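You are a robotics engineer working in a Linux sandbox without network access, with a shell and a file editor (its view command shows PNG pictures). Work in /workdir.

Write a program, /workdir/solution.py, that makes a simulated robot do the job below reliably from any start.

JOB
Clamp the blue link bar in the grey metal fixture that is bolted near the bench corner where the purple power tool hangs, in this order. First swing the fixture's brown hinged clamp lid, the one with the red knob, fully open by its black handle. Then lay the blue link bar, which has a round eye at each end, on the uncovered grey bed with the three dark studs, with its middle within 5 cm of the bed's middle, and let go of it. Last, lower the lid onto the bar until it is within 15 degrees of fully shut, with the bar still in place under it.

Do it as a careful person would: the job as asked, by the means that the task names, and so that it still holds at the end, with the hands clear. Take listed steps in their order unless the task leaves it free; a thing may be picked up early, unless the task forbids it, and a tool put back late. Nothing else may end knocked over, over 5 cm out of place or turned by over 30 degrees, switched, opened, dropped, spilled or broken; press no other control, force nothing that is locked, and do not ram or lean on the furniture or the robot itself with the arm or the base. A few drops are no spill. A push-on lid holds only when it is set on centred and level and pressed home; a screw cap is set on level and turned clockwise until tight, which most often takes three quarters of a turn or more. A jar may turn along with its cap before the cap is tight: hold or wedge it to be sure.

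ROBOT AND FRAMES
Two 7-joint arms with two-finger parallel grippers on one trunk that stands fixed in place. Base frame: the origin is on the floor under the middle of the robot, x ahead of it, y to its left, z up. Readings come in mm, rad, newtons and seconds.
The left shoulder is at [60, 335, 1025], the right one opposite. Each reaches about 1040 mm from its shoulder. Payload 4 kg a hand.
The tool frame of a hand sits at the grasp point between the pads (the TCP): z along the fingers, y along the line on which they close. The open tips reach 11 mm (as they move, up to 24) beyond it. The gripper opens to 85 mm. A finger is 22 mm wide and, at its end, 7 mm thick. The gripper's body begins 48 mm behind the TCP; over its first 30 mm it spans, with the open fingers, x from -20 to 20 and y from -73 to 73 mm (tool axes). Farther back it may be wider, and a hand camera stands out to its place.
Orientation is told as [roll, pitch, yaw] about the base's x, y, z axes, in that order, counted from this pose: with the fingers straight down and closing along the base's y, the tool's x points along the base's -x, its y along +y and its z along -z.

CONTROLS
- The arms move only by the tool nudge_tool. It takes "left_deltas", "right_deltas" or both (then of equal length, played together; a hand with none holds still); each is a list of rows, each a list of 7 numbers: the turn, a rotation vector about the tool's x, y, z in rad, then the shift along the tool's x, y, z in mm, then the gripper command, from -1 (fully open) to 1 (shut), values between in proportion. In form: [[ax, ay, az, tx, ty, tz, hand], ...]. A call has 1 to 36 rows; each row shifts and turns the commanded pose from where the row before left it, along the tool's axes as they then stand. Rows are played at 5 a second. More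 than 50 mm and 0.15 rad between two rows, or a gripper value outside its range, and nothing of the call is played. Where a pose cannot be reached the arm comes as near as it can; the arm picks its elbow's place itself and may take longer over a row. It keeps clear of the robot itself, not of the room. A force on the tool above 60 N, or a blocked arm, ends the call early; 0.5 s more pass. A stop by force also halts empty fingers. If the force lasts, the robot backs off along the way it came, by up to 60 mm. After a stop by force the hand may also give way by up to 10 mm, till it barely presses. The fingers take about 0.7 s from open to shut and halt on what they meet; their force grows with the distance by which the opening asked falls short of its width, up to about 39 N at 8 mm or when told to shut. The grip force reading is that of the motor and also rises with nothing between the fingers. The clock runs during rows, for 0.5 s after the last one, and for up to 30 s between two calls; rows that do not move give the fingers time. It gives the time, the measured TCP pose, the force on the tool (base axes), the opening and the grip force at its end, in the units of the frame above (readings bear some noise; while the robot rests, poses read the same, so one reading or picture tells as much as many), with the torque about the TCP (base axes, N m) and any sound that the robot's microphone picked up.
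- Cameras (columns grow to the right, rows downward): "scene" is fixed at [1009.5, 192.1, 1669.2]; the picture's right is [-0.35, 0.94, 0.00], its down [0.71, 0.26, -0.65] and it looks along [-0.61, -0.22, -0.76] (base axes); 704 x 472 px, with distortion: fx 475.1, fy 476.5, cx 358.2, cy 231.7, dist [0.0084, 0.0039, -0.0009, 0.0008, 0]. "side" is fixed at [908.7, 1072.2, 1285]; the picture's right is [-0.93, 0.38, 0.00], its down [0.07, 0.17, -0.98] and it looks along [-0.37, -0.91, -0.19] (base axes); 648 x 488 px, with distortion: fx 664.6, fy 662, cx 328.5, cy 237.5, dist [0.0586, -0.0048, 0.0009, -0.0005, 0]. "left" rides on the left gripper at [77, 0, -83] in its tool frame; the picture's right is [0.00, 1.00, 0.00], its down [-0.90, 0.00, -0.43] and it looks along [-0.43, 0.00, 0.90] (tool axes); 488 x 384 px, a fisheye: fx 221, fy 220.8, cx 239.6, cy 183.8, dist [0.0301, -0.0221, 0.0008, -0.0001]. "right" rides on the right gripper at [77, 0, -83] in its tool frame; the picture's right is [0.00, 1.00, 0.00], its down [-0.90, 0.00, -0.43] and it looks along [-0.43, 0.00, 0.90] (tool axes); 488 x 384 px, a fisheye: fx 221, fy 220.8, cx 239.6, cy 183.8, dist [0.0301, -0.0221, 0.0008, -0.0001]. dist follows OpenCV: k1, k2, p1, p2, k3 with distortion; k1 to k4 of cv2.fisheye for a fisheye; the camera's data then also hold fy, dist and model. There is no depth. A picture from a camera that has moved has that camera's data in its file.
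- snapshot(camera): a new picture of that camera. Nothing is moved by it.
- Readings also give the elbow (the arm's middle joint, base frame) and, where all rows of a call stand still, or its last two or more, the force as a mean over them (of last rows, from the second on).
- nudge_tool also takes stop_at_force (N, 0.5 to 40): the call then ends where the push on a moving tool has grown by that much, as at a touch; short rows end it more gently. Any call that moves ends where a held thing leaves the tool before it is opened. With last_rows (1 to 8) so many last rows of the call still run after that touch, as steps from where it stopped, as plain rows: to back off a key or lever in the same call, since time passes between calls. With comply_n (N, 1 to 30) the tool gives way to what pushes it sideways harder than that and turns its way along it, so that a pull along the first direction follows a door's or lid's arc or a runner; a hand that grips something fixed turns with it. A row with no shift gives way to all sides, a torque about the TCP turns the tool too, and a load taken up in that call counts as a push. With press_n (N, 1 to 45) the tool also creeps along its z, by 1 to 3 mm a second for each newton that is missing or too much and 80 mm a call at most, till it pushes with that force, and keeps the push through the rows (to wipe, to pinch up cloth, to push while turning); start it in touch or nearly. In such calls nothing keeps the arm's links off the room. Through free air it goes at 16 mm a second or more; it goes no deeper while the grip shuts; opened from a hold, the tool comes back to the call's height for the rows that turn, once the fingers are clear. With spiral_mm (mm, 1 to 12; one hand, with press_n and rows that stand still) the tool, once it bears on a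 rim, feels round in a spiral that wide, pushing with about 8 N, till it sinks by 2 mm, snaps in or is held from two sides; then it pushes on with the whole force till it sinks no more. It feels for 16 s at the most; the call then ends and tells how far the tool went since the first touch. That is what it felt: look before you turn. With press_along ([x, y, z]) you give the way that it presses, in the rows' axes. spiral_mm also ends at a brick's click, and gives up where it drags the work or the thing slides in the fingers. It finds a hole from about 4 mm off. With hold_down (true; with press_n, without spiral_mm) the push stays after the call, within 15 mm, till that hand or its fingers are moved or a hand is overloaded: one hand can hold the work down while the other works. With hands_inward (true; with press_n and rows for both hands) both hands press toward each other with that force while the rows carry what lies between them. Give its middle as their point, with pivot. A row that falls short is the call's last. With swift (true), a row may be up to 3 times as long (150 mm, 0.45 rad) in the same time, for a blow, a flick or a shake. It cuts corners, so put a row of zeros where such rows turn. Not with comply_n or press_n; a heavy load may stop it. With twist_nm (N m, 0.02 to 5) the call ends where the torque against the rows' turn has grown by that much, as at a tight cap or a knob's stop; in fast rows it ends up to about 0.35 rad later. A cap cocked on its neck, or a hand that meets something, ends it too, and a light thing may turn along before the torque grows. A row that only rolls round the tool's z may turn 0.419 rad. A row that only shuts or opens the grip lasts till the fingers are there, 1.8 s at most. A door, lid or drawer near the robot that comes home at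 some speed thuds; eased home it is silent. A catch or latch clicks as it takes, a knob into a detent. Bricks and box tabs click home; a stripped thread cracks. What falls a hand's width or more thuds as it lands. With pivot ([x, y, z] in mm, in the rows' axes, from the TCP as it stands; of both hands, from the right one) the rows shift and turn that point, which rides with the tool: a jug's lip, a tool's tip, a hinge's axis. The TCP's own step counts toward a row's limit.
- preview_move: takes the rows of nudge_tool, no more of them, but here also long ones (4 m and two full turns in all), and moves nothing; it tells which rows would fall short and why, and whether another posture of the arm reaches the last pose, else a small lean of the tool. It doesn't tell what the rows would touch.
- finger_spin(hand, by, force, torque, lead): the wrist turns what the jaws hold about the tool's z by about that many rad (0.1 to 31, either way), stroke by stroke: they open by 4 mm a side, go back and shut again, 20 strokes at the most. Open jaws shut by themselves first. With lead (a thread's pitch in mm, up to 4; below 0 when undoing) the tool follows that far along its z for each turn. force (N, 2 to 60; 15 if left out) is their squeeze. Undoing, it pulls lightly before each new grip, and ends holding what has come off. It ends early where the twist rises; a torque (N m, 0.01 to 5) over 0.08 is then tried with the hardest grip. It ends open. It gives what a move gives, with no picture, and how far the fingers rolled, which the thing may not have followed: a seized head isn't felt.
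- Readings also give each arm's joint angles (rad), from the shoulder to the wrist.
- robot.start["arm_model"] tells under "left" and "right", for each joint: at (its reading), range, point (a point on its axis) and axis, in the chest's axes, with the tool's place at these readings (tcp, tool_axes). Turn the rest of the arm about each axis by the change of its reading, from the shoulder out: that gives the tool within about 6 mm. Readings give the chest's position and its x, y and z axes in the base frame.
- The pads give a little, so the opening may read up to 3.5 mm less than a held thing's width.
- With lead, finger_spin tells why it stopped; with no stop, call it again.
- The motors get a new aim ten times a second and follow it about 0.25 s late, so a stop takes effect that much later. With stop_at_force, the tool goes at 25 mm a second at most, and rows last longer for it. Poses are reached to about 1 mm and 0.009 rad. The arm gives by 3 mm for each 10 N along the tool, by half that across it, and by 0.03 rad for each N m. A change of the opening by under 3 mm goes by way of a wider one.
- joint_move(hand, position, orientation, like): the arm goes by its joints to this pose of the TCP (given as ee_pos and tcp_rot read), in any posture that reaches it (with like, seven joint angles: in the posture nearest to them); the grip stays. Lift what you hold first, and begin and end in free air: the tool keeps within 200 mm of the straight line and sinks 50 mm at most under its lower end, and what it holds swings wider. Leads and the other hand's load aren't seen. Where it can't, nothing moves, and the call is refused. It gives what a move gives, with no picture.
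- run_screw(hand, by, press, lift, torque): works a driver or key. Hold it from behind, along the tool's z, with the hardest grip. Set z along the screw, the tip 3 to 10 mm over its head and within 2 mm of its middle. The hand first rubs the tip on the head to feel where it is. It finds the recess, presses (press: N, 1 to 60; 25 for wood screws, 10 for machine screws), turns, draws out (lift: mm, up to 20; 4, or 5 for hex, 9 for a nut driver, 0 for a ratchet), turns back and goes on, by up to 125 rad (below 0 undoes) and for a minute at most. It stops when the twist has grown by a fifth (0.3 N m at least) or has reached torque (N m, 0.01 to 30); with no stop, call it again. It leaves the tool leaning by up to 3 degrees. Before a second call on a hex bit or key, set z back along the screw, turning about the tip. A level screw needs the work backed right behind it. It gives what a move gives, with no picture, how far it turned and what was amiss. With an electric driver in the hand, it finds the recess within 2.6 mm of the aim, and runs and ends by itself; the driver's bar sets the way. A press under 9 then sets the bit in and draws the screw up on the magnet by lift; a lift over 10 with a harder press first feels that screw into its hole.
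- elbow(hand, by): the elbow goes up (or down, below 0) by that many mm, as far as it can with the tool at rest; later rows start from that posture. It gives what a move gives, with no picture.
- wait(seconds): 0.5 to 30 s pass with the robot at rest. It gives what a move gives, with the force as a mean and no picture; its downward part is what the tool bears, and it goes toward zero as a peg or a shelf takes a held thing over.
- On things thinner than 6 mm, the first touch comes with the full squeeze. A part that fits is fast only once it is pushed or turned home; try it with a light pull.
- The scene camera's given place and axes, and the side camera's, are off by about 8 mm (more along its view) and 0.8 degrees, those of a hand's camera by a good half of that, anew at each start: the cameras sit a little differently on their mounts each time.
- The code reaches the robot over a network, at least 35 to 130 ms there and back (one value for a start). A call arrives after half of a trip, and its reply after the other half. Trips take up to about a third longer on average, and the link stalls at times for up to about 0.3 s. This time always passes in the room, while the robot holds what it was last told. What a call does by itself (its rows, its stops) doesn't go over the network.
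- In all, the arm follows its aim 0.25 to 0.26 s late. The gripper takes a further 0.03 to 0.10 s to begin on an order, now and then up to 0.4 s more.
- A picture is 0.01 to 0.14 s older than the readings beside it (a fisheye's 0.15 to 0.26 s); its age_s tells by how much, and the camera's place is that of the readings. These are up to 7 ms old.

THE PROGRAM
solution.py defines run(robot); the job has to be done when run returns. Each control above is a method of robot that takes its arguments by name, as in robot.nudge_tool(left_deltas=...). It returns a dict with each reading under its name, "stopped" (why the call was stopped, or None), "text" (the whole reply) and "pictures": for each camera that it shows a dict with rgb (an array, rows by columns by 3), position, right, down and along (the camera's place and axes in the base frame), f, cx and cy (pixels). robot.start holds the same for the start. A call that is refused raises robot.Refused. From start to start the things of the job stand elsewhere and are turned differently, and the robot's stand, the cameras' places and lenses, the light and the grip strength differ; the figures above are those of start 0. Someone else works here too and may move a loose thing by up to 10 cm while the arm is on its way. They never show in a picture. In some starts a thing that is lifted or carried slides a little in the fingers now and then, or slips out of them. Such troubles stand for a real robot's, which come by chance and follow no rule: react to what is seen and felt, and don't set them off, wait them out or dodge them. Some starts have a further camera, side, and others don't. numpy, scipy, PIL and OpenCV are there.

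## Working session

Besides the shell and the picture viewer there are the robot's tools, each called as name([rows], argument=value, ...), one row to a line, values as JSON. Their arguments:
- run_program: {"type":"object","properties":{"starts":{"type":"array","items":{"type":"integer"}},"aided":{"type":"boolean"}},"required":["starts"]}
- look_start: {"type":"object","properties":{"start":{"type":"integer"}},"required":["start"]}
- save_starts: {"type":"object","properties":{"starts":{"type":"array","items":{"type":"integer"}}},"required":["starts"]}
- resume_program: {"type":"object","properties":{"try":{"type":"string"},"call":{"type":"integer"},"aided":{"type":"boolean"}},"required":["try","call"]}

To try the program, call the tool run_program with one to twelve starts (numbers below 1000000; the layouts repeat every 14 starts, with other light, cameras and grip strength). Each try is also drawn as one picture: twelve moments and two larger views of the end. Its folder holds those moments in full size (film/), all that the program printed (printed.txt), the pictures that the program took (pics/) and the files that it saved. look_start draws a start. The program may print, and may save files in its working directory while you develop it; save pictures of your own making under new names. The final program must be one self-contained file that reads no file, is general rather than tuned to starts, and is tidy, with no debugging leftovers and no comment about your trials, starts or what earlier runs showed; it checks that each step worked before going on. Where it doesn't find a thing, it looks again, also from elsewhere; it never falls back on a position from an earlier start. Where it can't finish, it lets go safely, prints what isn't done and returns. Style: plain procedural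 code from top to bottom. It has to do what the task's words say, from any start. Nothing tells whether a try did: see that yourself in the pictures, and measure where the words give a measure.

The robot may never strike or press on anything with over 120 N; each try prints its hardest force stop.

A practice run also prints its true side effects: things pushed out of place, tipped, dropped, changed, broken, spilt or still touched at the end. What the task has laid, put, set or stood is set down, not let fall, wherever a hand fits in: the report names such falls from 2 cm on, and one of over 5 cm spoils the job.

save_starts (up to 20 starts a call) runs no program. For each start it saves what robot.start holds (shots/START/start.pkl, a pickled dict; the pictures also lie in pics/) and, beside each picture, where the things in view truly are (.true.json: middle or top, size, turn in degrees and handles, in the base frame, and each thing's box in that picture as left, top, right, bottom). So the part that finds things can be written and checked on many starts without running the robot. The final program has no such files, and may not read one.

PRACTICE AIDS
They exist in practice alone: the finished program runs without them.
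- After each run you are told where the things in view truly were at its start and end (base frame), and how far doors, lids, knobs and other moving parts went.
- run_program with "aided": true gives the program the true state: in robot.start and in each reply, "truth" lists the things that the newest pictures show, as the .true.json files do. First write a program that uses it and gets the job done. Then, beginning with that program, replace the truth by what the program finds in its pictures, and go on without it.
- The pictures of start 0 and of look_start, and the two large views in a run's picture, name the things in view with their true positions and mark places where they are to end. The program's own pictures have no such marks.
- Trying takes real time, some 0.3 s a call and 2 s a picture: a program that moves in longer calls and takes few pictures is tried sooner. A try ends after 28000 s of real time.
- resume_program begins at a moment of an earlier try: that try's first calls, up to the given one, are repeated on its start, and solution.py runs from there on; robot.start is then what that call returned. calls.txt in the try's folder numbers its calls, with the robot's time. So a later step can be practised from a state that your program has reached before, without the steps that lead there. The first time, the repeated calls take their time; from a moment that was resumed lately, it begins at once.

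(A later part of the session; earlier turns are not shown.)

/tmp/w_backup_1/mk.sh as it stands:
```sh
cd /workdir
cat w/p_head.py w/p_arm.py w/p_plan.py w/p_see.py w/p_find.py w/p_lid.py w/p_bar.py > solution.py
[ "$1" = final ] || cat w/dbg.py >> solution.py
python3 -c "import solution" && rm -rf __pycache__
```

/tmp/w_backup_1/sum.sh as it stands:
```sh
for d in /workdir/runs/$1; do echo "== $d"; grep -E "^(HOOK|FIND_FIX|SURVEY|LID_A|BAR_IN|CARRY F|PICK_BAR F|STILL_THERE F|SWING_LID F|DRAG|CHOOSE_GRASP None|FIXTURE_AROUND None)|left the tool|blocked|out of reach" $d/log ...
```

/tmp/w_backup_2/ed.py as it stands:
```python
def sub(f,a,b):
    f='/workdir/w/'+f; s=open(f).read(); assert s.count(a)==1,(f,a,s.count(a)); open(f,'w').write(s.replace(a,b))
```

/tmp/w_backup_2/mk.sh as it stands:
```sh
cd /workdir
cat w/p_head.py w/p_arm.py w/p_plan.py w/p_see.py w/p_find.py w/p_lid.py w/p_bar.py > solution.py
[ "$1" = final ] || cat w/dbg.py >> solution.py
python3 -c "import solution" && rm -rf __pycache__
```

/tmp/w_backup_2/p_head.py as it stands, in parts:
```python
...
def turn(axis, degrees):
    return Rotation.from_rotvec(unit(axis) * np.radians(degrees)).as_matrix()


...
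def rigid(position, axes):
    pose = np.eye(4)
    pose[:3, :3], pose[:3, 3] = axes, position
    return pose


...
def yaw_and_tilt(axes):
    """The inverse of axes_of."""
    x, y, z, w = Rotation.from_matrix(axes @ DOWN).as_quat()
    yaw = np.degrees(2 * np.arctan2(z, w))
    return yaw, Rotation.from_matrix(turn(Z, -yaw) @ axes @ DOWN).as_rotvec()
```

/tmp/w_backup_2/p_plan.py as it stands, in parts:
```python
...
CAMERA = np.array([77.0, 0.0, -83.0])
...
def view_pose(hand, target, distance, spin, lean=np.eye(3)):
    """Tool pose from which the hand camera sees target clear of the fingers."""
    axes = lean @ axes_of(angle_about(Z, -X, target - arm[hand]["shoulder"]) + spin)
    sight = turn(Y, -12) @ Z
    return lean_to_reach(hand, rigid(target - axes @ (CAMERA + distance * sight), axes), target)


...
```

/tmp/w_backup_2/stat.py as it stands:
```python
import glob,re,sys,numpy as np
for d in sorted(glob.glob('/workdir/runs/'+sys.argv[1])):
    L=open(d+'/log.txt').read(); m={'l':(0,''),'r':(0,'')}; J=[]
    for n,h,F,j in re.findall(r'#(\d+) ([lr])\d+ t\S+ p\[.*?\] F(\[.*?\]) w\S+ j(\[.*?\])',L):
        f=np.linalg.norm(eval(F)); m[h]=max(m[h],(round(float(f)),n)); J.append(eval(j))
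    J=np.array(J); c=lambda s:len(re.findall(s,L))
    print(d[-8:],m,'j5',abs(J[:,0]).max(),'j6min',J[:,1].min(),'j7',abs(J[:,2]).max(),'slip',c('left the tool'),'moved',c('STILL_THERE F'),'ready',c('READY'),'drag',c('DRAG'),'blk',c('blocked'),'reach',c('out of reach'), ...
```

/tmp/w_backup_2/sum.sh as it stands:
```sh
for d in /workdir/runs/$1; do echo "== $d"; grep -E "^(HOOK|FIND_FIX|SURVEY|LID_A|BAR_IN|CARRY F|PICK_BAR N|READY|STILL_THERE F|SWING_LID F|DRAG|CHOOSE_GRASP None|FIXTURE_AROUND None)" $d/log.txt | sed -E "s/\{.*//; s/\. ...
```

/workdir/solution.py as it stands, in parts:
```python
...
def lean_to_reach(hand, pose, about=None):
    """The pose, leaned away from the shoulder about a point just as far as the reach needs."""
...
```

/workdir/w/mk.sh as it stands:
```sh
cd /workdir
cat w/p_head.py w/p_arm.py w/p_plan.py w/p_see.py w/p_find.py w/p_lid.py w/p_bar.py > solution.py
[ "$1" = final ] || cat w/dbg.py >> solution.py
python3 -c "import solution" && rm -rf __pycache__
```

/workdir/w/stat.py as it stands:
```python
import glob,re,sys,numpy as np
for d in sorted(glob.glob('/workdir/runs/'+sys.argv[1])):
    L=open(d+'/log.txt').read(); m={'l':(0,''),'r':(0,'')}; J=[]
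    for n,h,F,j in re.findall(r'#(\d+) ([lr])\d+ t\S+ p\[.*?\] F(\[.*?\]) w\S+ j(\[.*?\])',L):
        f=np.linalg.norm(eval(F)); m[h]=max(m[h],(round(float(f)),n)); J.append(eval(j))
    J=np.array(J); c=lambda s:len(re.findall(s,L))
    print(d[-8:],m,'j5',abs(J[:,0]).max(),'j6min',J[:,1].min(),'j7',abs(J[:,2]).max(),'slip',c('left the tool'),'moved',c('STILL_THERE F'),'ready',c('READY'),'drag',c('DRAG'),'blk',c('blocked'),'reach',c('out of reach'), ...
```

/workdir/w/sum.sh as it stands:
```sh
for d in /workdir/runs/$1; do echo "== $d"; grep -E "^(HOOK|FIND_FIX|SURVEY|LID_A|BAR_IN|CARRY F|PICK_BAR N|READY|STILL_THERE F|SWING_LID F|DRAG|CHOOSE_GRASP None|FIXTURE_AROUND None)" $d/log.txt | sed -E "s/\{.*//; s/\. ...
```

run_program(starts=[3,4,7,10], aided=true)

```text
start 3: the program ran to its end; ended at 377 s after 265 calls; force stops 0; side effects: none; picture: runs/017_start3/film.png
truly, at the start (base frame, mm): near fixture clamp middle [483.0, -40.0, 988.0], turned to -0.0 degrees (shut 0.0, open 95.0); link arm middle [818.0, 307.0, 907.0], turned 72.0 degrees; near fixture middle [535.0, -50.0, 970.0], turned -45.0 degrees; near fixture swing stop middle [641.0, -24.0, 1043.0], turned to -90.0 degrees (shut -90.0, open 0.0); purple nutrunner bit middle [210.0, -209.0, 889.0], turned to 0.0 degrees (shut 0.0, open 360.0); sensor lead middle [623.0, -128.0, 931.0]; red tag middle [706.0, 362.0, 879.0], turned -45.0 degrees
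truly, at the end (base frame, mm): near fixture clamp middle [481.0, -38.0, 991.0], turned to 2.9 degrees (shut 0.0, open 95.0); link arm middle [537.0, -51.0, 981.0], turned 45.0 degrees; near fixture middle [535.0, -50.0, 970.0], turned -45.0 degrees; purple nutrunner bit middle [210.0, -209.0, 889.0], turned to 0.0 degrees (shut 0.0, open 360.0); angle nutrunner middle [365.0, -365.0, 826.0], turned -45.0 degrees; purple nutrunner trigger middle [452.0, -452.0, 857.0], turned to -0.0 degrees (shut 0.0, open 8.0); blue link arm bush middle [564.0, -17.0, 993.0], slid to 0.0 (shut 0.0, open 10.0); sensor lead middle [623.0, -128.0, 931.0]
truly, parts that move: near fixture clamp turns from 0 (shut) to 95 (open) degrees: -0 at the start, -0 to 95 on the way, 2.9 at the end; near fixture swing stop turns from -90 (shut) to 0 (open) degrees: -90 at the start, -90 to -90 on the way, -90 at the end; purple nutrunner bit turns from 0 (shut) to 360 (open) degrees: 0 at the start, 0 to 0 on the way, 0 at the end; purple nutrunner trigger turns from 0 (shut) to 8 (open) degrees: -0 at the start, -0 to -0 on the way, -0 at the end; blue link arm bush slides from 0 (shut) to 10 (open) mm: 0 at the start, 0 to 0 on the way, 0 at the end
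Done: the lid rests on the bar, about 3 degrees from fully shut.

start 4: the program ran to its end; ended at 378 s after 265 calls; force stops 0; side effects: none; picture: runs/017_start4/film.png
truly, at the start (base frame, mm): near fixture clamp middle [518.0, -4.0, 988.0], turned to -0.0 degrees (shut 0.0, open 95.0); link arm middle [609.0, 167.0, 907.0], turned 23.0 degrees; near fixture middle [571.0, -15.0, 970.0], turned -45.0 degrees; purple nutrunner bit middle [245.0, -174.0, 889.0], turned to 0.0 degrees (shut 0.0, open 360.0); near fixture swing stop middle [676.0, 12.0, 1043.0], turned to -90.0 degrees (shut -90.0, open 0.0); sensor lead middle [659.0, -92.0, 931.0]; blue link arm bush middle [649.0, 184.0, 920.0], slid to 0.0 (shut 0.0, open 10.0); angle nutrunner middle [400.0, -330.0, 826.0], turned -45.0 degrees
truly, at the end (base frame, mm): near fixture clamp middle [517.0, -3.0, 991.0], turned to 2.9 degrees (shut 0.0, open 95.0); link arm middle [572.0, -16.0, 981.0], turned 45.0 degrees; near fixture middle [571.0, -15.0, 970.0], turned -45.0 degrees; purple nutrunner bit middle [245.0, -174.0, 889.0], turned to 0.0 degrees (shut 0.0, open 360.0); angle nutrunner middle [400.0, -330.0, 826.0], turned -45.0 degrees; purple nutrunner trigger middle [488.0, -417.0, 857.0], turned to -0.0 degrees (shut 0.0, open 8.0)
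truly, parts that move: near fixture clamp turns from 0 (shut) to 95 (open) degrees: -0 at the start, -0 to 95 on the way, 2.9 at the end; purple nutrunner bit turns from 0 (shut) to 360 (open) degrees: 0 at the start, 0 to 0 on the way, 0 at the end; near fixture swing stop turns from -90 (shut) to 0 (open) degrees: -90 at the start, -90 to -90 on the way, -90 at the end; blue link arm bush slides from 0 (shut) to 10 (open) mm: 0 at the start, 0 to 0 on the way, 0 at the end; purple nutrunner trigger turns from 0 (shut) to 8 (open) degrees: -0 at the start, -0 to -0 on the way, -0 at the end
Done: the lid rests on the bar, about 3 degrees from fully shut.

start 7: the program ran to its end; ended at 524 s after 377 calls; force stops 0; side effects: none; picture: runs/017_start7/film.png
truly, at the start (base frame, mm): near fixture clamp middle [589.0, -75.0, 988.0], turned to -0.0 degrees (shut 0.0, open 95.0); link arm middle [924.0, 280.0, 907.0], turned -56.0 degrees; near fixture middle [641.0, -85.0, 970.0], turned -45.0 degrees; purple nutrunner bit middle [316.0, -244.0, 889.0], turned to 0.0 degrees (shut 0.0, open 360.0); near fixture swing stop middle [747.0, -59.0, 1043.0], turned to -90.0 degrees (shut -90.0, open 0.0); sensor lead middle [729.0, -163.0, 931.0]
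truly, at the end (base frame, mm): near fixture clamp middle [587.0, -73.0, 991.0], turned to 2.9 degrees (shut 0.0, open 95.0); link arm middle [644.0, -86.0, 981.0], turned 45.0 degrees; near fixture middle [641.0, -85.0, 970.0], turned -45.0 degrees; purple nutrunner bit middle [316.0, -244.0, 889.0], turned to 0.0 degrees (shut 0.0, open 360.0); angle nutrunner middle [471.0, -400.0, 826.0], turned -45.0 degrees; purple nutrunner trigger middle [558.0, -487.0, 857.0], turned to -0.0 degrees (shut 0.0, open 8.0)
truly, parts that move: near fixture clamp turns from 0 (shut) to 95 (open) degrees: -0 at the start, -0 to 95 on the way, 2.9 at the end; purple nutrunner bit turns from 0 (shut) to 360 (open) degrees: 0 at the start, 0 to 0 on the way, 0 at the end; near fixture swing stop turns from -90 (shut) to 0 (open) degrees: -90 at the start, -90 to -90 on the way, -90 at the end; purple nutrunner trigger turns from 0 (shut) to 8 (open) degrees: -0 at the start, -0 to -0 on the way, -0 at the end; blue link arm bush slides from 0 (shut) to 10 (open) mm: 0 at the start, 0 to 0 on the way, 0 at the end
Done: the lid rests on the bar, about 3 degrees from fully shut.

start 10: the program ran to its end; ended at 528 s after 372 calls; force stops 0; side effects: none; picture: runs/017_start10/film.png
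truly, at the start (base frame, mm): near fixture clamp middle [589.0, -4.0, 988.0], turned to -0.0 degrees (shut 0.0, open 95.0); link arm middle [814.0, 235.0, 907.0], turned 63.0 degrees; near fixture middle [641.0, -15.0, 970.0], turned -45.0 degrees; purple nutrunner bit middle [316.0, -174.0, 889.0], turned to 0.0 degrees (shut 0.0, open 360.0); angle nutrunner middle [471.0, -330.0, 826.0], turned -45.0 degrees; sensor lead middle [729.0, -92.0, 931.0]; near fixture swing stop middle [747.0, 12.0, 1043.0], turned to -90.0 degrees (shut -90.0, open 0.0); purple nutrunner trigger middle [558.0, -417.0, 857.0], turned to -0.0 degrees (shut 0.0, open 8.0)
truly, at the end (base frame, mm): near fixture clamp middle [587.0, -3.0, 991.0], turned to 2.9 degrees (shut 0.0, open 95.0); link arm middle [643.0, -16.0, 981.0], turned 45.0 degrees; near fixture middle [641.0, -15.0, 970.0], turned -45.0 degrees; purple nutrunner bit middle [316.0, -174.0, 889.0], turned to 0.0 degrees (shut 0.0, open 360.0); angle nutrunner middle [471.0, -330.0, 826.0], turned -45.0 degrees; purple nutrunner trigger middle [558.0, -417.0, 857.0], turned to -0.0 degrees (shut 0.0, open 8.0)
truly, parts that move: near fixture clamp turns from 0 (shut) to 95 (open) degrees: -0 at the start, -0 to 95 on the way, 2.9 at the end; purple nutrunner bit turns from 0 (shut) to 360 (open) degrees: 0 at the start, 0 to 0 on the way, 0 at the end; near fixture swing stop turns from -90 (shut) to 0 (open) degrees: -90 at the start, -90 to -90 on the way, -90 at the end; purple nutrunner trigger turns from 0 (shut) to 8 (open) degrees: -0 at the start, -0 to -0 on the way, -0 at the end; blue link arm bush slides from 0 (shut) to 10 (open) mm: 0 at the start, 0 to 0 on the way, 0 at the end
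Done: the lid rests on the bar, about 3 degrees from fully shut.
```

```bash
cd /workdir && bash w/sum.sh '017_*' 40; python3 w/stat.py '017_*'
```

```text
== /workdir/runs/017_start10
FIND_FIXTURE [[504.9,0.4,942.9] yaw-45 tilt0] TRUE [[506,-1,942]]
LID_ANGLE (97,pic) TRUE [95]
B yaw63.3 tilt0]F[51,385,-35] T 63,0]
STILL_THERE False 
PICK_BAR None 
B yaw65.1 tilt0]F[21,309,-35] T 65,0]
HOOK drop 122 84 45
B yaw106.6 tilt42.1]F[70,108,28] T 107,123]
BAR_IN None T 180,121]
B yaw179.7 tilt60.1]F[44,280,-26] T 180,121]
B yaw178.8 tilt0]F[45,278,-35] T 179,0]
HOOK drop 128 70 30
B yaw99.4 tilt23.9]F[76,91,32] T 100,23]
HOOK drop 115 90 40
B yaw95.3 tilt25]F[69,100,27] T 96,28]
B yaw44.9 tilt20]F[108,86,39] T 45,21]
LID_ANGLE (3,pic) TRUE [2.9]
slips 0 blocked 0 reach 1 leant 0
== /workdir/runs/017_start3
FIND_FIXTURE [[398.5,-36.1,943] yaw-44.7 tilt0] TRUE [[400,-36,942]]
LID_ANGLE (97,pic) TRUE [95]
B yaw71.6 tilt0]F[56,539,-35] T 72,0]
HOOK drop 122 84 45
B yaw116.7 tilt20]F[80,97,29] T 117,20]
HOOK drop 128 70 30
B yaw55.9 tilt20]F[99,78,35] T 57,10]
HOOK drop 115 90 40
B yaw91.7 tilt24.8]F[68,104,26] T 92,28]
B yaw45.2 tilt20]F[109,87,39] T 45,21]
LID_ANGLE (3,pic) TRUE [2.9]
slips 0 blocked 0 reach 0 leant 0
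== /workdir/runs/017_start4
FIND_FIXTURE [[434.4,-0.5,941.9] yaw-44.7 tilt0] TRUE [[435,-1,942]]
LID_ANGLE (96,pic) TRUE [95]
B yaw22.7 tilt0]F[6,243,-35] T 23,0]
HOOK drop 122 84 45
B yaw95.1 tilt25.3]F[69,98,28] T 96,26]
HOOK drop 128 70 30
B yaw47.5 tilt20]F[108,75,39] T 48,21]
HOOK drop 115 90 40
B yaw96.4 tilt20]F[75,105,27] T 97,21]
B yaw45 tilt20]F[108,86,39] T 45,21]
LID_ANGLE (3,pic) TRUE [2.9]
slips 0 blocked 0 reach 0 leant 0
== /workdir/runs/017_start7
FIND_FIXTURE [[506.1,-71.4,942.1] yaw-44.8 tilt0] TRUE [[506,-71,942]]
LID_ANGLE (97,pic) TRUE [95]
B yaw-56.9 tilt0]F[49,545,-34] T -56,0]
B yaw-48.8 tilt0]F[47,280,-34] T -48,0]
HOOK drop 122 84 45
B yaw106.4 tilt81.5]F[68,91,33] T 106,76]
B yaw107.5 tilt89.6]F[50,285,-27] T 108,90]
B yaw52.4 tilt0]F[48,282,-34] T 53,0]
HOOK drop 128 70 30
B yaw42.5 tilt20]F[101,71,42] T 43,9]
HOOK drop 115 90 40
B yaw95.7 tilt26.1]F[69,99,28] T 96,28]
B yaw44.3 tilt20]F[108,86,39] T 45,21]
LID_ANGLE (3,pic) TRUE [2.9]
slips 0 blocked 0 reach 0 leant 0
_start10 {'l': (3, '160'), 'r': (13, '27')} j5 59 j6min 46 j7 150 slip 0 moved 1 ready 2 drag 0 blk 0 reach 1 leant 0 jm 0 none 1 thud 0 side 1
7_start3 {'l': (3, '224'), 'r': (14, '247')} j5 43 j6min 39 j7 163 slip 0 moved 0 ready 0 drag 0 blk 0 reach 0 leant 0 jm 0 none 0 thud 0 side 1
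7_start4 {'l': (3, '171'), 'r': (14, '27')} j5 44 j6min 41 j7 149 slip 0 moved 0 ready 0 drag 0 blk 0 reach 0 leant 0 jm 0 none 0 thud 0 side 1
7_start7 {'l': (4, '283'), 'r': (13, '28')} j5 47 j6min 6 j7 145 slip 0 moved 0 ready 3 drag 0 blk 0 reach 0 leant 0 jm 0 none 0 thud 0 side 1
```

```bash
cd /workdir && bash w/mk.sh final && python3 - <<'EOF'
import ast,re,builtins
src=open('solution.py').read(); t=ast.parse(src)
print('long',[i for i,l in enumerate(src.split('\n'),1) if len(l)>120], 'trail',[i for i,l in enumerate(src.split('\n'),1) if l!=l.rstrip()])
loads={n.id for n in ast.walk(t) if isinstance(n,ast.Name) and isinstance(n.ctx,ast.Load)}
top=set()
for n in t.body:
    if isinstance(n,(ast.FunctionDef,ast.ClassDef)): top.add(n.name)
    elif isinstance(n,ast.Assign):
        top|={x.id for x in ast.walk(n.targets[0]) if isinstance(x,ast.Name)}
    elif isinstance(n,(ast.Import,ast.ImportFrom)): top|={(a.asname or a.name) for a in n.names}
print('unused top',top-loads)
for f in t.body:
    if isinstance(f,ast.FunctionDef):
        st={n.id for n in ast.walk(f) if isinstance(n,ast.Name) and isinstance(n.ctx,ast.Store)}|{a.arg for n in ast.walk(f) if isinstance(n,ast.arguments) for a in n.args+([n.kwarg] if n.kwarg else [])}|{n.name for n in ast.walk(f) if isinstance(n,(ast.FunctionDef,ast.ExceptHandler)) and n is not f}
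        ld={n.id for n in ast.walk(f) if isinstance(n,ast.Name) and isinstance(n.ctx,ast.Load)}
        if st-ld-{'_'}: print(f.name,'unused',st-ld-{'_'})
        if ld-st-top-set(dir(builtins)): print(f.name,'undefined',ld-st-top-set(dir(builtins)))
        if st&top: print(f.name,'shadows',st&top)
print([ (m.group(1).count('\n'),m.group(2)) for m in re.finditer(r'(\n+)# -{10,} (.*)',src)])
print(re.findall(r'open\(|pickle|truth|print\(.*',src))
EOF
tail -c 200 solution.py | od -c | tail -3; grep -n "#" solution.py | grep -v -- "-----"
```

```text
long [] trail []
unused top {'run'}
yaw_and_tilt unused {'x', 'y'}
view_pose shadows {'sight'}
[(3, 'geometry'), (3, 'arms'), (3, 'planning'), (3, 'pictures'), (3, 'finding things'), (3, 'the lid, worked by the right hand'), (3, 'the bar, moved by the left hand'), (3, 'the job')]
['print(f"Done: the lid rests on the bar, about {angle} degrees from fully shut.")', 'print(f"Not done: {\', \'.join(steps[done:])} ({trouble}).")']
0000260   h   a   n   d   ,       P   A   R   K   [   h   a   n   d   ]
0000300   [   2   ,       3   ]   )  \n
0000310
12:now = {}      # newest readings
13:aim = {}      # pose last commanded to each hand
14:grip = {}     # gripper command last given to each hand
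15:arm = {}      # shoulder, link lengths, wrist sense and usual posture of each arm
16:mount = {}    # measured error of each hand camera's mount
289:                # The wrist can tip a bar off its side only with the tool's y toward the bush.
625:        # Give way to whatever pulls across the handle's arc.
755:    # A flat bar is taken as low as the tips get; a rolled one by their very ends, so that it can tip off them.
757:        # The tips reach farther as they close.
769:    # The shaft is wider than it is thick, so the opening tells which of its faces the pads have squared.
810:        # A bar that cannot be rolled from this grasp is left where it can be gripped either way round.
861:        # A bar that has fallen into its place is taken up once more and set down.
```

```bash
cd /workdir && cat > /tmp/e.py <<'EOF'
exec(open('/workdir/w/ed.py').read())
sub('p_head.py','x, y, z, w = Rotation','_, _, z, w = Rotation')
sub('p_plan.py','''    sight = turn(Y, -12) @ Z
    return lean_to_reach(hand, rigid(target - axes @ (CAMERA + distance * sight), axes), target)''','''    gaze = turn(Y, -12) @ Z
    return lean_to_reach(hand, rigid(target - axes @ (CAMERA + distance * gaze), axes), target)''')
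EOF
python3 /tmp/e.py && bash w/mk.sh final && md5sum solution.py && cp solution.py w/final_v1.py
```

```text
4288cb8c40c2e06e7605e8ff53818757  solution.py
```

run_program(starts=[213,214,3001,3002,3003,3004,3005,3006,3007,3008,3009,3010])

```text
start 213: the program ran to its end; ended at 310 s after 206 calls; force stops 0; side effects: none; picture: runs/018_start213/film.png
truly, at the start (base frame, mm): near fixture clamp middle [483.0, -40.0, 988.0], turned to -0.0 degrees (shut 0.0, open 95.0); link arm middle [818.0, 307.0, 907.0], turned 72.0 degrees; near fixture middle [535.0, -50.0, 970.0], turned -45.0 degrees; near fixture swing stop middle [641.0, -24.0, 1043.0], turned to -90.0 degrees (shut -90.0, open 0.0); purple nutrunner bit middle [210.0, -209.0, 889.0], turned to 0.0 degrees (shut 0.0, open 360.0); sensor lead middle [623.0, -128.0, 931.0]; angle nutrunner middle [365.0, -365.0, 826.0], turned -45.0 degrees; black sensor bracket middle [772.0, -171.0, 1003.0], turned -45.0 degrees
truly, at the end (base frame, mm): near fixture clamp middle [481.0, -38.0, 991.0], turned to 2.9 degrees (shut 0.0, open 95.0); link arm middle [535.0, -54.0, 981.0], turned 45.0 degrees; near fixture middle [535.0, -50.0, 970.0], turned -45.0 degrees; purple nutrunner bit middle [210.0, -209.0, 889.0], turned to 0.0 degrees (shut 0.0, open 360.0); angle nutrunner middle [365.0, -365.0, 826.0], turned -45.0 degrees; purple nutrunner trigger middle [452.0, -452.0, 857.0], turned to -0.0 degrees (shut 0.0, open 8.0); blue link arm bush middle [562.0, -20.0, 993.0], slid to 0.0 (shut 0.0, open 10.0); sensor lead middle [623.0, -128.0, 931.0]
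truly, parts that move: near fixture clamp turns from 0 (shut) to 95 (open) degrees: -0 at the start, -0 to 95 on the way, 2.9 at the end; near fixture swing stop turns from -90 (shut) to 0 (open) degrees: -90 at the start, -90 to -90 on the way, -90 at the end; purple nutrunner bit turns from 0 (shut) to 360 (open) degrees: 0 at the start, 0 to 0 on the way, 0 at the end; purple nutrunner trigger turns from 0 (shut) to 8 (open) degrees: -0 at the start, -0 to -0 on the way, -0 at the end; blue link arm bush slides from 0 (shut) to 10 (open) mm: 0 at the start, 0 to 0 on the way, 0 at the end
Done: the lid rests on the bar, about 4 degrees from fully shut.

start 214: the program ran to its end; ended at 214 s after 142 calls; force stops 0; side effects: none; picture: runs/018_start214/film.png
truly, at the start (base frame, mm): near fixture clamp middle [518.0, -4.0, 988.0], turned to -0.0 degrees (shut 0.0, open 95.0); link arm middle [609.0, 167.0, 907.0], turned 23.0 degrees; near fixture middle [571.0, -15.0, 970.0], turned -45.0 degrees; purple nutrunner bit middle [245.0, -174.0, 889.0], turned to 0.0 degrees (shut 0.0, open 360.0); sensor lead middle [659.0, -92.0, 931.0]; near fixture swing stop middle [676.0, 12.0, 1043.0], turned to -90.0 degrees (shut -90.0, open 0.0); angle nutrunner middle [400.0, -330.0, 826.0], turned -45.0 degrees; purple nutrunner trigger middle [488.0, -417.0, 857.0], turned to -0.0 degrees (shut 0.0, open 8.0); black sensor bracket middle [808.0, -136.0, 1003.0], turned -45.0 degrees; blue link arm bush middle [649.0, 184.0, 920.0], slid to 0.0 (shut 0.0, open 10.0); plywood jig middle [800.0, -209.0, 961.0], turned -45.0 degrees
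truly, at the end (base frame, mm): near fixture clamp middle [517.0, -3.0, 991.0], turned to 2.9 degrees (shut 0.0, open 95.0); link arm middle [571.0, -18.0, 982.0], turned 44.0 degrees; near fixture middle [571.0, -15.0, 970.0], turned -45.0 degrees; purple nutrunner bit middle [245.0, -174.0, 889.0], turned to 0.0 degrees (shut 0.0, open 360.0); angle nutrunner middle [400.0, -330.0, 826.0], turned -45.0 degrees; purple nutrunner trigger middle [488.0, -417.0, 857.0], turned to -0.0 degrees (shut 0.0, open 8.0)
truly, parts that move: near fixture clamp turns from 0 (shut) to 95 (open) degrees: -0 at the start, -0 to 95 on the way, 2.9 at the end; purple nutrunner bit turns from 0 (shut) to 360 (open) degrees: 0 at the start, 0 to 0 on the way, 0 at the end; near fixture swing stop turns from -90 (shut) to 0 (open) degrees: -90 at the start, -90 to -90 on the way, -90 at the end; purple nutrunner trigger turns from 0 (shut) to 8 (open) degrees: -0 at the start, -0 to -0 on the way, -0 at the end; blue link arm bush slides from 0 (shut) to 10 (open) mm: 0 at the start, 0 to 0 on the way, 0 at the end
Done: the lid rests on the bar, about 3 degrees from fully shut.

start 3001: the program ran to its end; ended at 219 s after 143 calls; force stops 0; side effects: none; picture: runs/018_start3001/film.png
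truly, at the start (base frame, mm): near fixture clamp middle [589.0, -75.0, 988.0], turned to -0.0 degrees (shut 0.0, open 95.0); link arm middle [731.0, 81.0, 907.0], turned 137.0 degrees; near fixture middle [641.0, -85.0, 970.0], turned -45.0 degrees; purple nutrunner bit middle [316.0, -244.0, 889.0], turned to 0.0 degrees (shut 0.0, open 360.0); angle nutrunner middle [471.0, -400.0, 826.0], turned -45.0 degrees; near fixture swing stop middle [747.0, -59.0, 1043.0], turned to -90.0 degrees (shut -90.0, open 0.0); sensor lead middle [729.0, -163.0, 931.0]; blue link arm bush middle [700.0, 110.0, 920.0], slid to 0.0 (shut 0.0, open 10.0); purple nutrunner trigger middle [558.0, -487.0, 857.0], turned to -0.0 degrees (shut 0.0, open 8.0)
truly, at the end (base frame, mm): near fixture clamp middle [587.0, -73.0, 991.0], turned to 2.9 degrees (shut 0.0, open 95.0); link arm middle [642.0, -88.0, 982.0], turned 45.0 degrees; near fixture middle [641.0, -85.0, 970.0], turned -45.0 degrees; purple nutrunner bit middle [316.0, -244.0, 889.0], turned to 0.0 degrees (shut 0.0, open 360.0); angle nutrunner middle [471.0, -400.0, 826.0], turned -45.0 degrees; purple nutrunner trigger middle [558.0, -487.0, 857.0], turned to -0.0 degrees (shut 0.0, open 8.0)
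truly, parts that move: near fixture clamp turns from 0 (shut) to 95 (open) degrees: -0 at the start, -0 to 95 on the way, 2.9 at the end; purple nutrunner bit turns from 0 (shut) to 360 (open) degrees: 0 at the start, 0 to 0 on the way, 0 at the end; near fixture swing stop turns from -90 (shut) to 0 (open) degrees: -90 at the start, -90 to -90 on the way, -90 at the end; blue link arm bush slides from 0 (shut) to 10 (open) mm: 0 at the start, 0 to 0 on the way, 0 at the end; purple nutrunner trigger turns from 0 (shut) to 8 (open) degrees: -0 at the start, -0 to -0 on the way, -0 at the end
Done: the lid rests on the bar, about 2 degrees from fully shut.

start 3002: the program ran to its end; ended at 214 s after 142 calls; force stops 0; side effects: none; picture: runs/018_start3002/film.png
truly, at the start (base frame, mm): near fixture clamp middle [589.0, -75.0, 988.0], turned to -0.0 degrees (shut 0.0, open 95.0); link arm middle [688.0, 130.0, 907.0], turned -17.0 degrees; near fixture middle [641.0, -86.0, 970.0], turned -45.0 degrees; purple nutrunner bit middle [316.0, -244.0, 889.0], turned to 0.0 degrees (shut 0.0, open 360.0); blue link arm bush middle [729.0, 118.0, 920.0], slid to 0.0 (shut 0.0, open 10.0); near fixture swing stop middle [747.0, -59.0, 1043.0], turned to -90.0 degrees (shut -90.0, open 0.0)
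truly, at the end (base frame, mm): near fixture clamp middle [587.0, -73.0, 991.0], turned to 2.9 degrees (shut 0.0, open 95.0); link arm middle [640.0, -90.0, 982.0], turned 44.0 degrees; near fixture middle [641.0, -86.0, 970.0], turned -45.0 degrees; purple nutrunner bit middle [316.0, -244.0, 889.0], turned to 0.0 degrees (shut 0.0, open 360.0); angle nutrunner middle [471.0, -400.0, 826.0], turned -45.0 degrees; purple nutrunner trigger middle [558.0, -487.0, 857.0], turned to -0.0 degrees (shut 0.0, open 8.0)
truly, parts that move: near fixture clamp turns from 0 (shut) to 95 (open) degrees: -0 at the start, -0 to 95 on the way, 2.9 at the end; purple nutrunner bit turns from 0 (shut) to 360 (open) degrees: 0 at the start, 0 to 0 on the way, 0 at the end; blue link arm bush slides from 0 (shut) to 10 (open) mm: 0 at the start, 0 to 0 on the way, 0 at the end; near fixture swing stop turns from -90 (shut) to 0 (open) degrees: -90 at the start, -90 to -90 on the way, -90 at the end; purple nutrunner trigger turns from 0 (shut) to 8 (open) degrees: -0 at the start, -0 to -0 on the way, -0 at the end
Done: the lid rests on the bar, about 3 degrees from fully shut.

start 3003: the program ran to its end; ended at 278 s after 179 calls; force stops 0; side effects: none; picture: runs/018_start3003/film.png
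truly, at the start (base frame, mm): near fixture clamp middle [589.0, -75.0, 988.0], turned to -0.0 degrees (shut 0.0, open 95.0); link arm middle [924.0, 280.0, 907.0], turned -56.0 degrees; near fixture middle [641.0, -85.0, 970.0], turned -45.0 degrees; purple nutrunner bit middle [316.0, -244.0, 889.0], turned to 0.0 degrees (shut 0.0, open 360.0); near fixture swing stop middle [747.0, -59.0, 1043.0], turned to -90.0 degrees (shut -90.0, open 0.0); angle nutrunner middle [471.0, -400.0, 826.0], turned -45.0 degrees; sensor lead middle [729.0, -163.0, 931.0]
truly, at the end (base frame, mm): near fixture clamp middle [587.0, -73.0, 991.0], turned to 2.9 degrees (shut 0.0, open 95.0); link arm middle [642.0, -88.0, 981.0], turned 46.0 degrees; near fixture middle [641.0, -85.0, 970.0], turned -45.0 degrees; purple nutrunner bit middle [316.0, -244.0, 889.0], turned to 0.0 degrees (shut 0.0, open 360.0); angle nutrunner middle [471.0, -400.0, 826.0], turned -45.0 degrees; purple nutrunner trigger middle [558.0, -487.0, 857.0], turned to -0.0 degrees (shut 0.0, open 8.0)
truly, parts that move: near fixture clamp turns from 0 (shut) to 95 (open) degrees: -0 at the start, -0 to 95 on the way, 2.9 at the end; purple nutrunner bit turns from 0 (shut) to 360 (open) degrees: 0 at the start, 0 to 0 on the way, 0 at the end; near fixture swing stop turns from -90 (shut) to 0 (open) degrees: -90 at the start, -90 to -90 on the way, -90 at the end; purple nutrunner trigger turns from 0 (shut) to 8 (open) degrees: -0 at the start, -0 to -0 on the way, -0 at the end; blue link arm bush slides from 0 (shut) to 10 (open) mm: 0 at the start, 0 to 0 on the way, 0 at the end
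Done: the lid rests on the bar, about 3 degrees from fully shut.

start 3004: the program ran to its end; ended at 248 s after 163 calls; force stops 0; side effects: none; picture: runs/018_start3004/film.png
truly, at the start (base frame, mm): near fixture clamp middle [554.0, -40.0, 988.0], turned to -0.0 degrees (shut 0.0, open 95.0); link arm middle [707.0, 180.0, 907.0], turned 140.0 degrees; near fixture middle [606.0, -50.0, 970.0], turned -45.0 degrees; purple nutrunner bit middle [280.0, -209.0, 889.0], turned to 0.0 degrees (shut 0.0, open 360.0); near fixture swing stop middle [712.0, -24.0, 1043.0], turned to -90.0 degrees (shut -90.0, open 0.0); blue link arm bush middle [674.0, 207.0, 920.0], slid to 0.0 (shut 0.0, open 10.0); sensor lead middle [694.0, -128.0, 931.0]
truly, at the end (base frame, mm): near fixture clamp middle [552.0, -38.0, 991.0], turned to 2.9 degrees (shut 0.0, open 95.0); link arm middle [607.0, -52.0, 981.0], turned 45.0 degrees; near fixture middle [606.0, -50.0, 970.0], turned -45.0 degrees; purple nutrunner bit middle [280.0, -209.0, 889.0], turned to 0.0 degrees (shut 0.0, open 360.0); angle nutrunner middle [436.0, -365.0, 826.0], turned -45.0 degrees; purple nutrunner trigger middle [523.0, -452.0, 857.0], turned to -0.0 degrees (shut 0.0, open 8.0)
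truly, parts that move: near fixture clamp turns from 0 (shut) to 95 (open) degrees: -0 at the start, -0 to 95 on the way, 2.9 at the end; purple nutrunner bit turns from 0 (shut) to 360 (open) degrees: 0 at the start, 0 to 0 on the way, 0 at the end; near fixture swing stop turns from -90 (shut) to 0 (open) degrees: -90 at the start, -90 to -90 on the way, -90 at the end; blue link arm bush slides from 0 (shut) to 10 (open) mm: 0 at the start, 0 to 0 on the way, 0 at the end; purple nutrunner trigger turns from 0 (shut) to 8 (open) degrees: -0 at the start, -0 to -0 on the way, -0 at the end
Done: the lid rests on the bar, about 3 degrees from fully shut.

start 3005: the program ran to its end; ended at 214 s after 142 calls; force stops 0; side effects: none; picture: runs/018_start3005/film.png
truly, at the start (base frame, mm): near fixture clamp middle [554.0, -39.0, 988.0], turned to -0.0 degrees (shut 0.0, open 95.0); link arm middle [811.0, 209.0, 907.0], turned 31.0 degrees; near fixture middle [606.0, -50.0, 970.0], turned -45.0 degrees; purple nutrunner bit middle [280.0, -209.0, 889.0], turned to 0.0 degrees (shut 0.0, open 360.0); near fixture swing stop middle [712.0, -23.0, 1043.0], turned to -90.0 degrees (shut -90.0, open 0.0); angle nutrunner middle [436.0, -365.0, 826.0], turned -45.0 degrees; sensor lead middle [694.0, -128.0, 931.0]
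truly, at the end (base frame, mm): near fixture clamp middle [552.0, -38.0, 992.0], turned to 2.9 degrees (shut 0.0, open 95.0); link arm middle [605.0, -53.0, 981.0], turned 46.0 degrees; near fixture middle [606.0, -50.0, 970.0], turned -45.0 degrees; purple nutrunner bit middle [280.0, -209.0, 889.0], turned to 0.0 degrees (shut 0.0, open 360.0); angle nutrunner middle [436.0, -365.0, 826.0], turned -45.0 degrees; purple nutrunner trigger middle [523.0, -452.0, 857.0], turned to -0.0 degrees (shut 0.0, open 8.0)
truly, parts that move: near fixture clamp turns from 0 (shut) to 95 (open) degrees: -0 at the start, -0 to 95 on the way, 2.9 at the end; purple nutrunner bit turns from 0 (shut) to 360 (open) degrees: 0 at the start, 0 to 0 on the way, 0 at the end; near fixture swing stop turns from -90 (shut) to 0 (open) degrees: -90 at the start, -90 to -90 on the way, -90 at the end; purple nutrunner trigger turns from 0 (shut) to 8 (open) degrees: -0 at the start, -0 to -0 on the way, -0 at the end; blue link arm bush slides from 0 (shut) to 10 (open) mm: 0 at the start, 0 to 0 on the way, 0 at the end
Done: the lid rests on the bar, about 2 degrees from fully shut.

start 3006: the program ran to its end; ended at 214 s after 142 calls; force stops 0; side effects: none; picture: runs/018_start3006/film.png
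truly, at the start (base frame, mm): near fixture clamp middle [589.0, -4.0, 988.0], turned to -0.0 degrees (shut 0.0, open 95.0); link arm middle [814.0, 236.0, 907.0], turned 63.0 degrees; near fixture middle [641.0, -15.0, 970.0], turned -45.0 degrees; purple nutrunner bit middle [316.0, -174.0, 889.0], turned to 0.0 degrees (shut 0.0, open 360.0); near fixture swing stop middle [747.0, 12.0, 1043.0], turned to -90.0 degrees (shut -90.0, open 0.0); angle nutrunner middle [471.0, -329.0, 826.0], turned -45.0 degrees; sensor lead middle [729.0, -92.0, 931.0]
truly, at the end (base frame, mm): near fixture clamp middle [587.0, -2.0, 991.0], turned to 2.9 degrees (shut 0.0, open 95.0); link arm middle [642.0, -17.0, 981.0], turned 45.0 degrees; near fixture middle [641.0, -15.0, 970.0], turned -45.0 degrees; purple nutrunner bit middle [316.0, -174.0, 889.0], turned to 0.0 degrees (shut 0.0, open 360.0); angle nutrunner middle [471.0, -329.0, 826.0], turned -45.0 degrees; purple nutrunner trigger middle [558.0, -416.0, 857.0], turned to -0.0 degrees (shut 0.0, open 8.0)
truly, parts that move: near fixture clamp turns from 0 (shut) to 95 (open) degrees: -0 at the start, -0 to 95 on the way, 2.9 at the end; purple nutrunner bit turns from 0 (shut) to 360 (open) degrees: 0 at the start, 0 to 0 on the way, 0 at the end; near fixture swing stop turns from -90 (shut) to 0 (open) degrees: -90 at the start, -90 to -90 on the way, -90 at the end; blue link arm bush slides from 0 (shut) to 10 (open) mm: 0 at the start, 0 to 0 on the way, 0 at the end; purple nutrunner trigger turns from 0 (shut) to 8 (open) degrees: -0 at the start, -0 to -0 on the way, -0 at the end
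Done: the lid rests on the bar, about 4 degrees from fully shut.

start 3007: the program ran to its end; ended at 259 s after 162 calls; force stops 0; side effects: none; picture: runs/018_start3007/film.png
truly, at the start (base frame, mm): near fixture clamp middle [554.0, -40.0, 988.0], turned to -0.0 degrees (shut 0.0, open 95.0); link arm middle [618.0, 132.0, 907.0], turned -137.0 degrees; near fixture middle [606.0, -50.0, 970.0], turned -45.0 degrees; purple nutrunner bit middle [280.0, -209.0, 889.0], turned to 0.0 degrees (shut 0.0, open 360.0); blue link arm bush middle [586.0, 103.0, 920.0], slid to 0.0 (shut 0.0, open 10.0); near fixture swing stop middle [712.0, -24.0, 1043.0], turned to -90.0 degrees (shut -90.0, open 0.0)
truly, at the end (base frame, mm): near fixture clamp middle [552.0, -38.0, 991.0], turned to 2.9 degrees (shut 0.0, open 95.0); link arm middle [605.0, -54.0, 981.0], turned 45.0 degrees; near fixture middle [606.0, -50.0, 970.0], turned -45.0 degrees; purple nutrunner bit middle [280.0, -209.0, 889.0], turned to 0.0 degrees (shut 0.0, open 360.0); angle nutrunner middle [436.0, -365.0, 826.0], turned -45.0 degrees; purple nutrunner trigger middle [523.0, -452.0, 857.0], turned to -0.0 degrees (shut 0.0, open 8.0)
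truly, parts that move: near fixture clamp turns from 0 (shut) to 95 (open) degrees: -0 at the start, -0 to 95 on the way, 2.9 at the end; purple nutrunner bit turns from 0 (shut) to 360 (open) degrees: 0 at the start, 0 to 0 on the way, 0 at the end; blue link arm bush slides from 0 (shut) to 10 (open) mm: 0 at the start, 0 to 0 on the way, 0 at the end; near fixture swing stop turns from -90 (shut) to 0 (open) degrees: -90 at the start, -90 to -90 on the way, -90 at the end; purple nutrunner trigger turns from 0 (shut) to 8 (open) degrees: -0 at the start, -0 to -0 on the way, -0 at the end
Done: the lid rests on the bar, about 4 degrees from fully shut.

start 3008: the program ran to its end; ended at 283 s after 191 calls; force stops 0; side effects: none; picture: runs/018_start3008/film.png
truly, at the start (base frame, mm): near fixture clamp middle [554.0, -39.0, 988.0], turned to -0.0 degrees (shut 0.0, open 95.0); link arm middle [883.0, 236.0, 907.0], turned -132.0 degrees; near fixture middle [606.0, -50.0, 970.0], turned -45.0 degrees; purple nutrunner bit middle [280.0, -209.0, 889.0], turned to 0.0 degrees (shut 0.0, open 360.0); near fixture swing stop middle [712.0, -23.0, 1043.0], turned to -90.0 degrees (shut -90.0, open 0.0); sensor lead middle [694.0, -128.0, 931.0]; angle nutrunner middle [436.0, -365.0, 826.0], turned -45.0 degrees
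truly, at the end (base frame, mm): near fixture clamp middle [552.0, -38.0, 991.0], turned to 2.9 degrees (shut 0.0, open 95.0); link arm middle [607.0, -52.0, 982.0], turned 44.0 degrees; near fixture middle [606.0, -50.0, 970.0], turned -45.0 degrees; purple nutrunner bit middle [280.0, -209.0, 889.0], turned to 0.0 degrees (shut 0.0, open 360.0); angle nutrunner middle [436.0, -365.0, 826.0], turned -45.0 degrees; purple nutrunner trigger middle [523.0, -452.0, 857.0], turned to -0.0 degrees (shut 0.0, open 8.0)
truly, parts that move: near fixture clamp turns from 0 (shut) to 95 (open) degrees: -0 at the start, -0 to 95 on the way, 2.9 at the end; purple nutrunner bit turns from 0 (shut) to 360 (open) degrees: 0 at the start, 0 to 0 on the way, 0 at the end; near fixture swing stop turns from -90 (shut) to 0 (open) degrees: -90 at the start, -90 to -90 on the way, -90 at the end; blue link arm bush slides from 0 (shut) to 10 (open) mm: 0 at the start, 0 to 0 on the way, 0 at the end; purple nutrunner trigger turns from 0 (shut) to 8 (open) degrees: -0 at the start, -0 to -0 on the way, -0 at the end
Done: the lid rests on the bar, about 3 degrees from fully shut.

start 3009: the program ran to its end; ended at 217 s after 142 calls; force stops 0; side effects: none; picture: runs/018_start3009/film.png
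truly, at the start (base frame, mm): near fixture clamp middle [589.0, -75.0, 988.0], turned to -0.0 degrees (shut 0.0, open 95.0); link arm middle [781.0, 146.0, 907.0], turned -71.0 degrees; near fixture middle [641.0, -85.0, 970.0], turned -45.0 degrees; purple nutrunner bit middle [316.0, -244.0, 889.0], turned to 0.0 degrees (shut 0.0, open 360.0); angle nutrunner middle [471.0, -400.0, 826.0], turned -45.0 degrees; near fixture swing stop middle [747.0, -59.0, 1043.0], turned to -90.0 degrees (shut -90.0, open 0.0); sensor lead middle [729.0, -163.0, 931.0]; purple nutrunner trigger middle [558.0, -487.0, 857.0], turned to -0.0 degrees (shut 0.0, open 8.0); blue link arm bush middle [795.0, 105.0, 920.0], slid to 0.0 (shut 0.0, open 10.0)
truly, at the end (base frame, mm): near fixture clamp middle [587.0, -73.0, 992.0], turned to 2.9 degrees (shut 0.0, open 95.0); link arm middle [641.0, -88.0, 981.0], turned 46.0 degrees; near fixture middle [641.0, -85.0, 970.0], turned -45.0 degrees; purple nutrunner bit middle [316.0, -244.0, 889.0], turned to 0.0 degrees (shut 0.0, open 360.0); angle nutrunner middle [471.0, -400.0, 826.0], turned -45.0 degrees; purple nutrunner trigger middle [558.0, -487.0, 857.0], turned to -0.0 degrees (shut 0.0, open 8.0)
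truly, parts that move: near fixture clamp turns from 0 (shut) to 95 (open) degrees: -0 at the start, -0 to 95 on the way, 2.9 at the end; purple nutrunner bit turns from 0 (shut) to 360 (open) degrees: 0 at the start, 0 to 0 on the way, 0 at the end; near fixture swing stop turns from -90 (shut) to 0 (open) degrees: -90 at the start, -90 to -90 on the way, -90 at the end; purple nutrunner trigger turns from 0 (shut) to 8 (open) degrees: -0 at the start, -0 to -0 on the way, -0 at the end; blue link arm bush slides from 0 (shut) to 10 (open) mm: 0 at the start, 0 to 0 on the way, 0 at the end
Done: the lid rests on the bar, about 3 degrees from fully shut.

start 3010: the program ran to its end; ended at 240 s after 163 calls; force stops 0; side effects: none; picture: runs/018_start3010/film.png
truly, at the start (base frame, mm): near fixture clamp middle [589.0, -75.0, 988.0], turned to -0.0 degrees (shut 0.0, open 95.0); link arm middle [690.0, 135.0, 907.0], turned 40.0 degrees; near fixture middle [641.0, -86.0, 970.0], turned -45.0 degrees; purple nutrunner bit middle [316.0, -244.0, 889.0], turned to 0.0 degrees (shut 0.0, open 360.0); near fixture swing stop middle [747.0, -59.0, 1043.0], turned to -90.0 degrees (shut -90.0, open 0.0); sensor lead middle [729.0, -163.0, 931.0]; angle nutrunner middle [471.0, -400.0, 826.0], turned -45.0 degrees; purple nutrunner trigger middle [558.0, -487.0, 857.0], turned to -0.0 degrees (shut 0.0, open 8.0)
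truly, at the end (base frame, mm): near fixture clamp middle [587.0, -73.0, 991.0], turned to 2.9 degrees (shut 0.0, open 95.0); link arm middle [640.0, -90.0, 982.0], turned 45.0 degrees; near fixture middle [641.0, -86.0, 970.0], turned -45.0 degrees; purple nutrunner bit middle [316.0, -244.0, 889.0], turned to 0.0 degrees (shut 0.0, open 360.0); angle nutrunner middle [471.0, -400.0, 826.0], turned -45.0 degrees; purple nutrunner trigger middle [558.0, -487.0, 857.0], turned to -0.0 degrees (shut 0.0, open 8.0)
truly, parts that move: near fixture clamp turns from 0 (shut) to 95 (open) degrees: -0 at the start, -0 to 95 on the way, 2.9 at the end; purple nutrunner bit turns from 0 (shut) to 360 (open) degrees: 0 at the start, 0 to 0 on the way, 0 at the end; near fixture swing stop turns from -90 (shut) to 0 (open) degrees: -90 at the start, -90 to -90 on the way, -90 at the end; purple nutrunner trigger turns from 0 (shut) to 8 (open) degrees: -0 at the start, -0 to -0 on the way, -0 at the end; blue link arm bush slides from 0 (shut) to 10 (open) mm: 0 at the start, 0 to 0 on the way, 0 at the end
Done: the lid rests on the bar, about 3 degrees from fully shut.
```

```bash
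cd /workdir && ls runs/018_start213 runs/018_start213/film; head -c 1500 runs/018_start213/calls.txt; echo; sed -n 70,130p runs/018_start213/calls.txt | cut -c1-200
```

```text
runs/018_start213:
calls.txt
film
film.png
pics
printed.txt
solution.py

runs/018_start213/film:
00_0s.png
01_17s.png
02_41s.png
03_59s.png
04_77s.png
05_99s.png
06_118s.png
07_149s.png
08_182s.png
09_216s.png
10_268s.png
11_310s.png
1 0.8 s nudge_tool
2 4.1 s nudge_tool
3 5.2 s nudge_tool
4 8.0 s nudge_tool
5 9.4 s wait
6 9.5 s snapshot
7 10.8 s nudge_tool
8 12.3 s wait
9 12.4 s snapshot
10 15.7 s nudge_tool
11 17.1 s wait
12 17.2 s snapshot
13 20.7 s nudge_tool
14 22.1 s wait
15 22.2 s snapshot
16 24.1 s nudge_tool
17 25.6 s wait
18 25.7 s snapshot
19 26.9 s nudge_tool
20 27.9 s nudge_tool
21 28.8 s nudge_tool
22 35.2 s nudge_tool
23 36.2 s nudge_tool
24 39.5 s nudge_tool
25 40.7 s nudge_tool
26 41.8 s nudge_tool
27 43.3 s nudge_tool
28 44.9 s nudge_tool
29 46.4 s nudge_tool
30 48.0 s nudge_tool
31 49.5 s nudge_tool
32 51.1 s nudge_tool
33 52.7 s nudge_tool
34 55.7 s nudge_tool
35 58.9 s nudge_tool
36 60.5 s nudge_tool
37 61.8 s nudge_tool
38 62.8 s nudge_tool
39 64.0 s nudge_tool
40 65.5 s nudge_tool
41 67.5 s nudge_tool
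42 68.9 s wait
43 69.0 s snapshot
44 70.0 s nudge_tool
45 73.5 s nudge_tool
46 76.5 s nudge_tool
47 79.3 s nudge_tool
48 80.7 s wait
49 80.8 s snapshot
50 85.2 s nudge_tool
51 86.7 s wait
52 86.8 s snapshot
53 90.1 s nudge_tool
54 91.5 s wait
55 91.6 s snapshot
56 93.9 s nudge_tool
57 95.3 s wait
58 95.5 s snapshot
59 97.0 s wait
60 97.1 s snapshot
61 98.7 s wait
62 98.9 s snapshot
63 102.8 s nudge_tool
64 104.2 s wait
65 104.4 s snapshot
66 105.8 s nudge_tool
67 107.3 s wait
68 107.4 s snapshot
69 109.2 s nudge_tool
70 110.6 s wait
71 110.8 s snapshot
72 114.9 s nudge_tool
73 115.9 s nudge_tool
74 117.8 s nudge_tool
75 119.2 s wait
76 119.3 s snapshot
77 120.9 s nudge_tool
78 122.3 s 
70 110.6 s wait
71 110.8 s snapshot
72 114.9 s nudge_tool
73 115.9 s nudge_tool
74 117.8 s nudge_tool
75 119.2 s wait
76 119.3 s snapshot
77 120.9 s nudge_tool
78 122.3 s wait
79 122.4 s snapshot
80 125.6 s nudge_tool
81 126.8 s nudge_tool
82 127.8 s nudge_tool
83 129.3 s wait
84 129.4 s snapshot
85 130.9 s nudge_tool
86 131.9 s nudge_tool
87 132.9 s nudge_tool
88 133.8 s nudge_tool
89 135.2 s wait
90 135.3 s snapshot
91 139.6 s nudge_tool
92 140.6 s nudge_tool
93 141.6 s nudge_tool
94 143.3 s nudge_tool
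95 144.7 s wait
96 144.8 s snapshot
97 147.8 s nudge_tool
98 149.2 s wait
99 149.3 s snapshot
100 151.0 s nudge_tool
101 152.4 s wait
102 152.5 s snapshot
103 154.2 s nudge_tool
104 155.6 s wait
105 155.7 s snapshot
106 162.3 s nudge_tool
107 163.4 s nudge_tool
108 166.6 s nudge_tool
109 168.0 s wait
110 168.1 s snapshot
111 170.6 s nudge_tool
112 172.0 s wait
113 172.1 s snapshot
114 175.1 s nudge_tool
115 176.2 s nudge_tool
116 177.1 s nudge_tool
117 178.5 s wait
118 178.6 s snapshot
119 179.7 s nudge_tool
120 180.8 s nudge_tool
121 181.8 s nudge_tool
122 182.8 s nudge_tool
123 183.8 s nudge_tool
124 185.8 s nudge_tool
125 187.3 s wait
126 187.4 s snapshot
127 190.2 s nudge_tool
128 191.6 s wait
129 191.7 s snapshot
130 193.3 s nudge_tool
```

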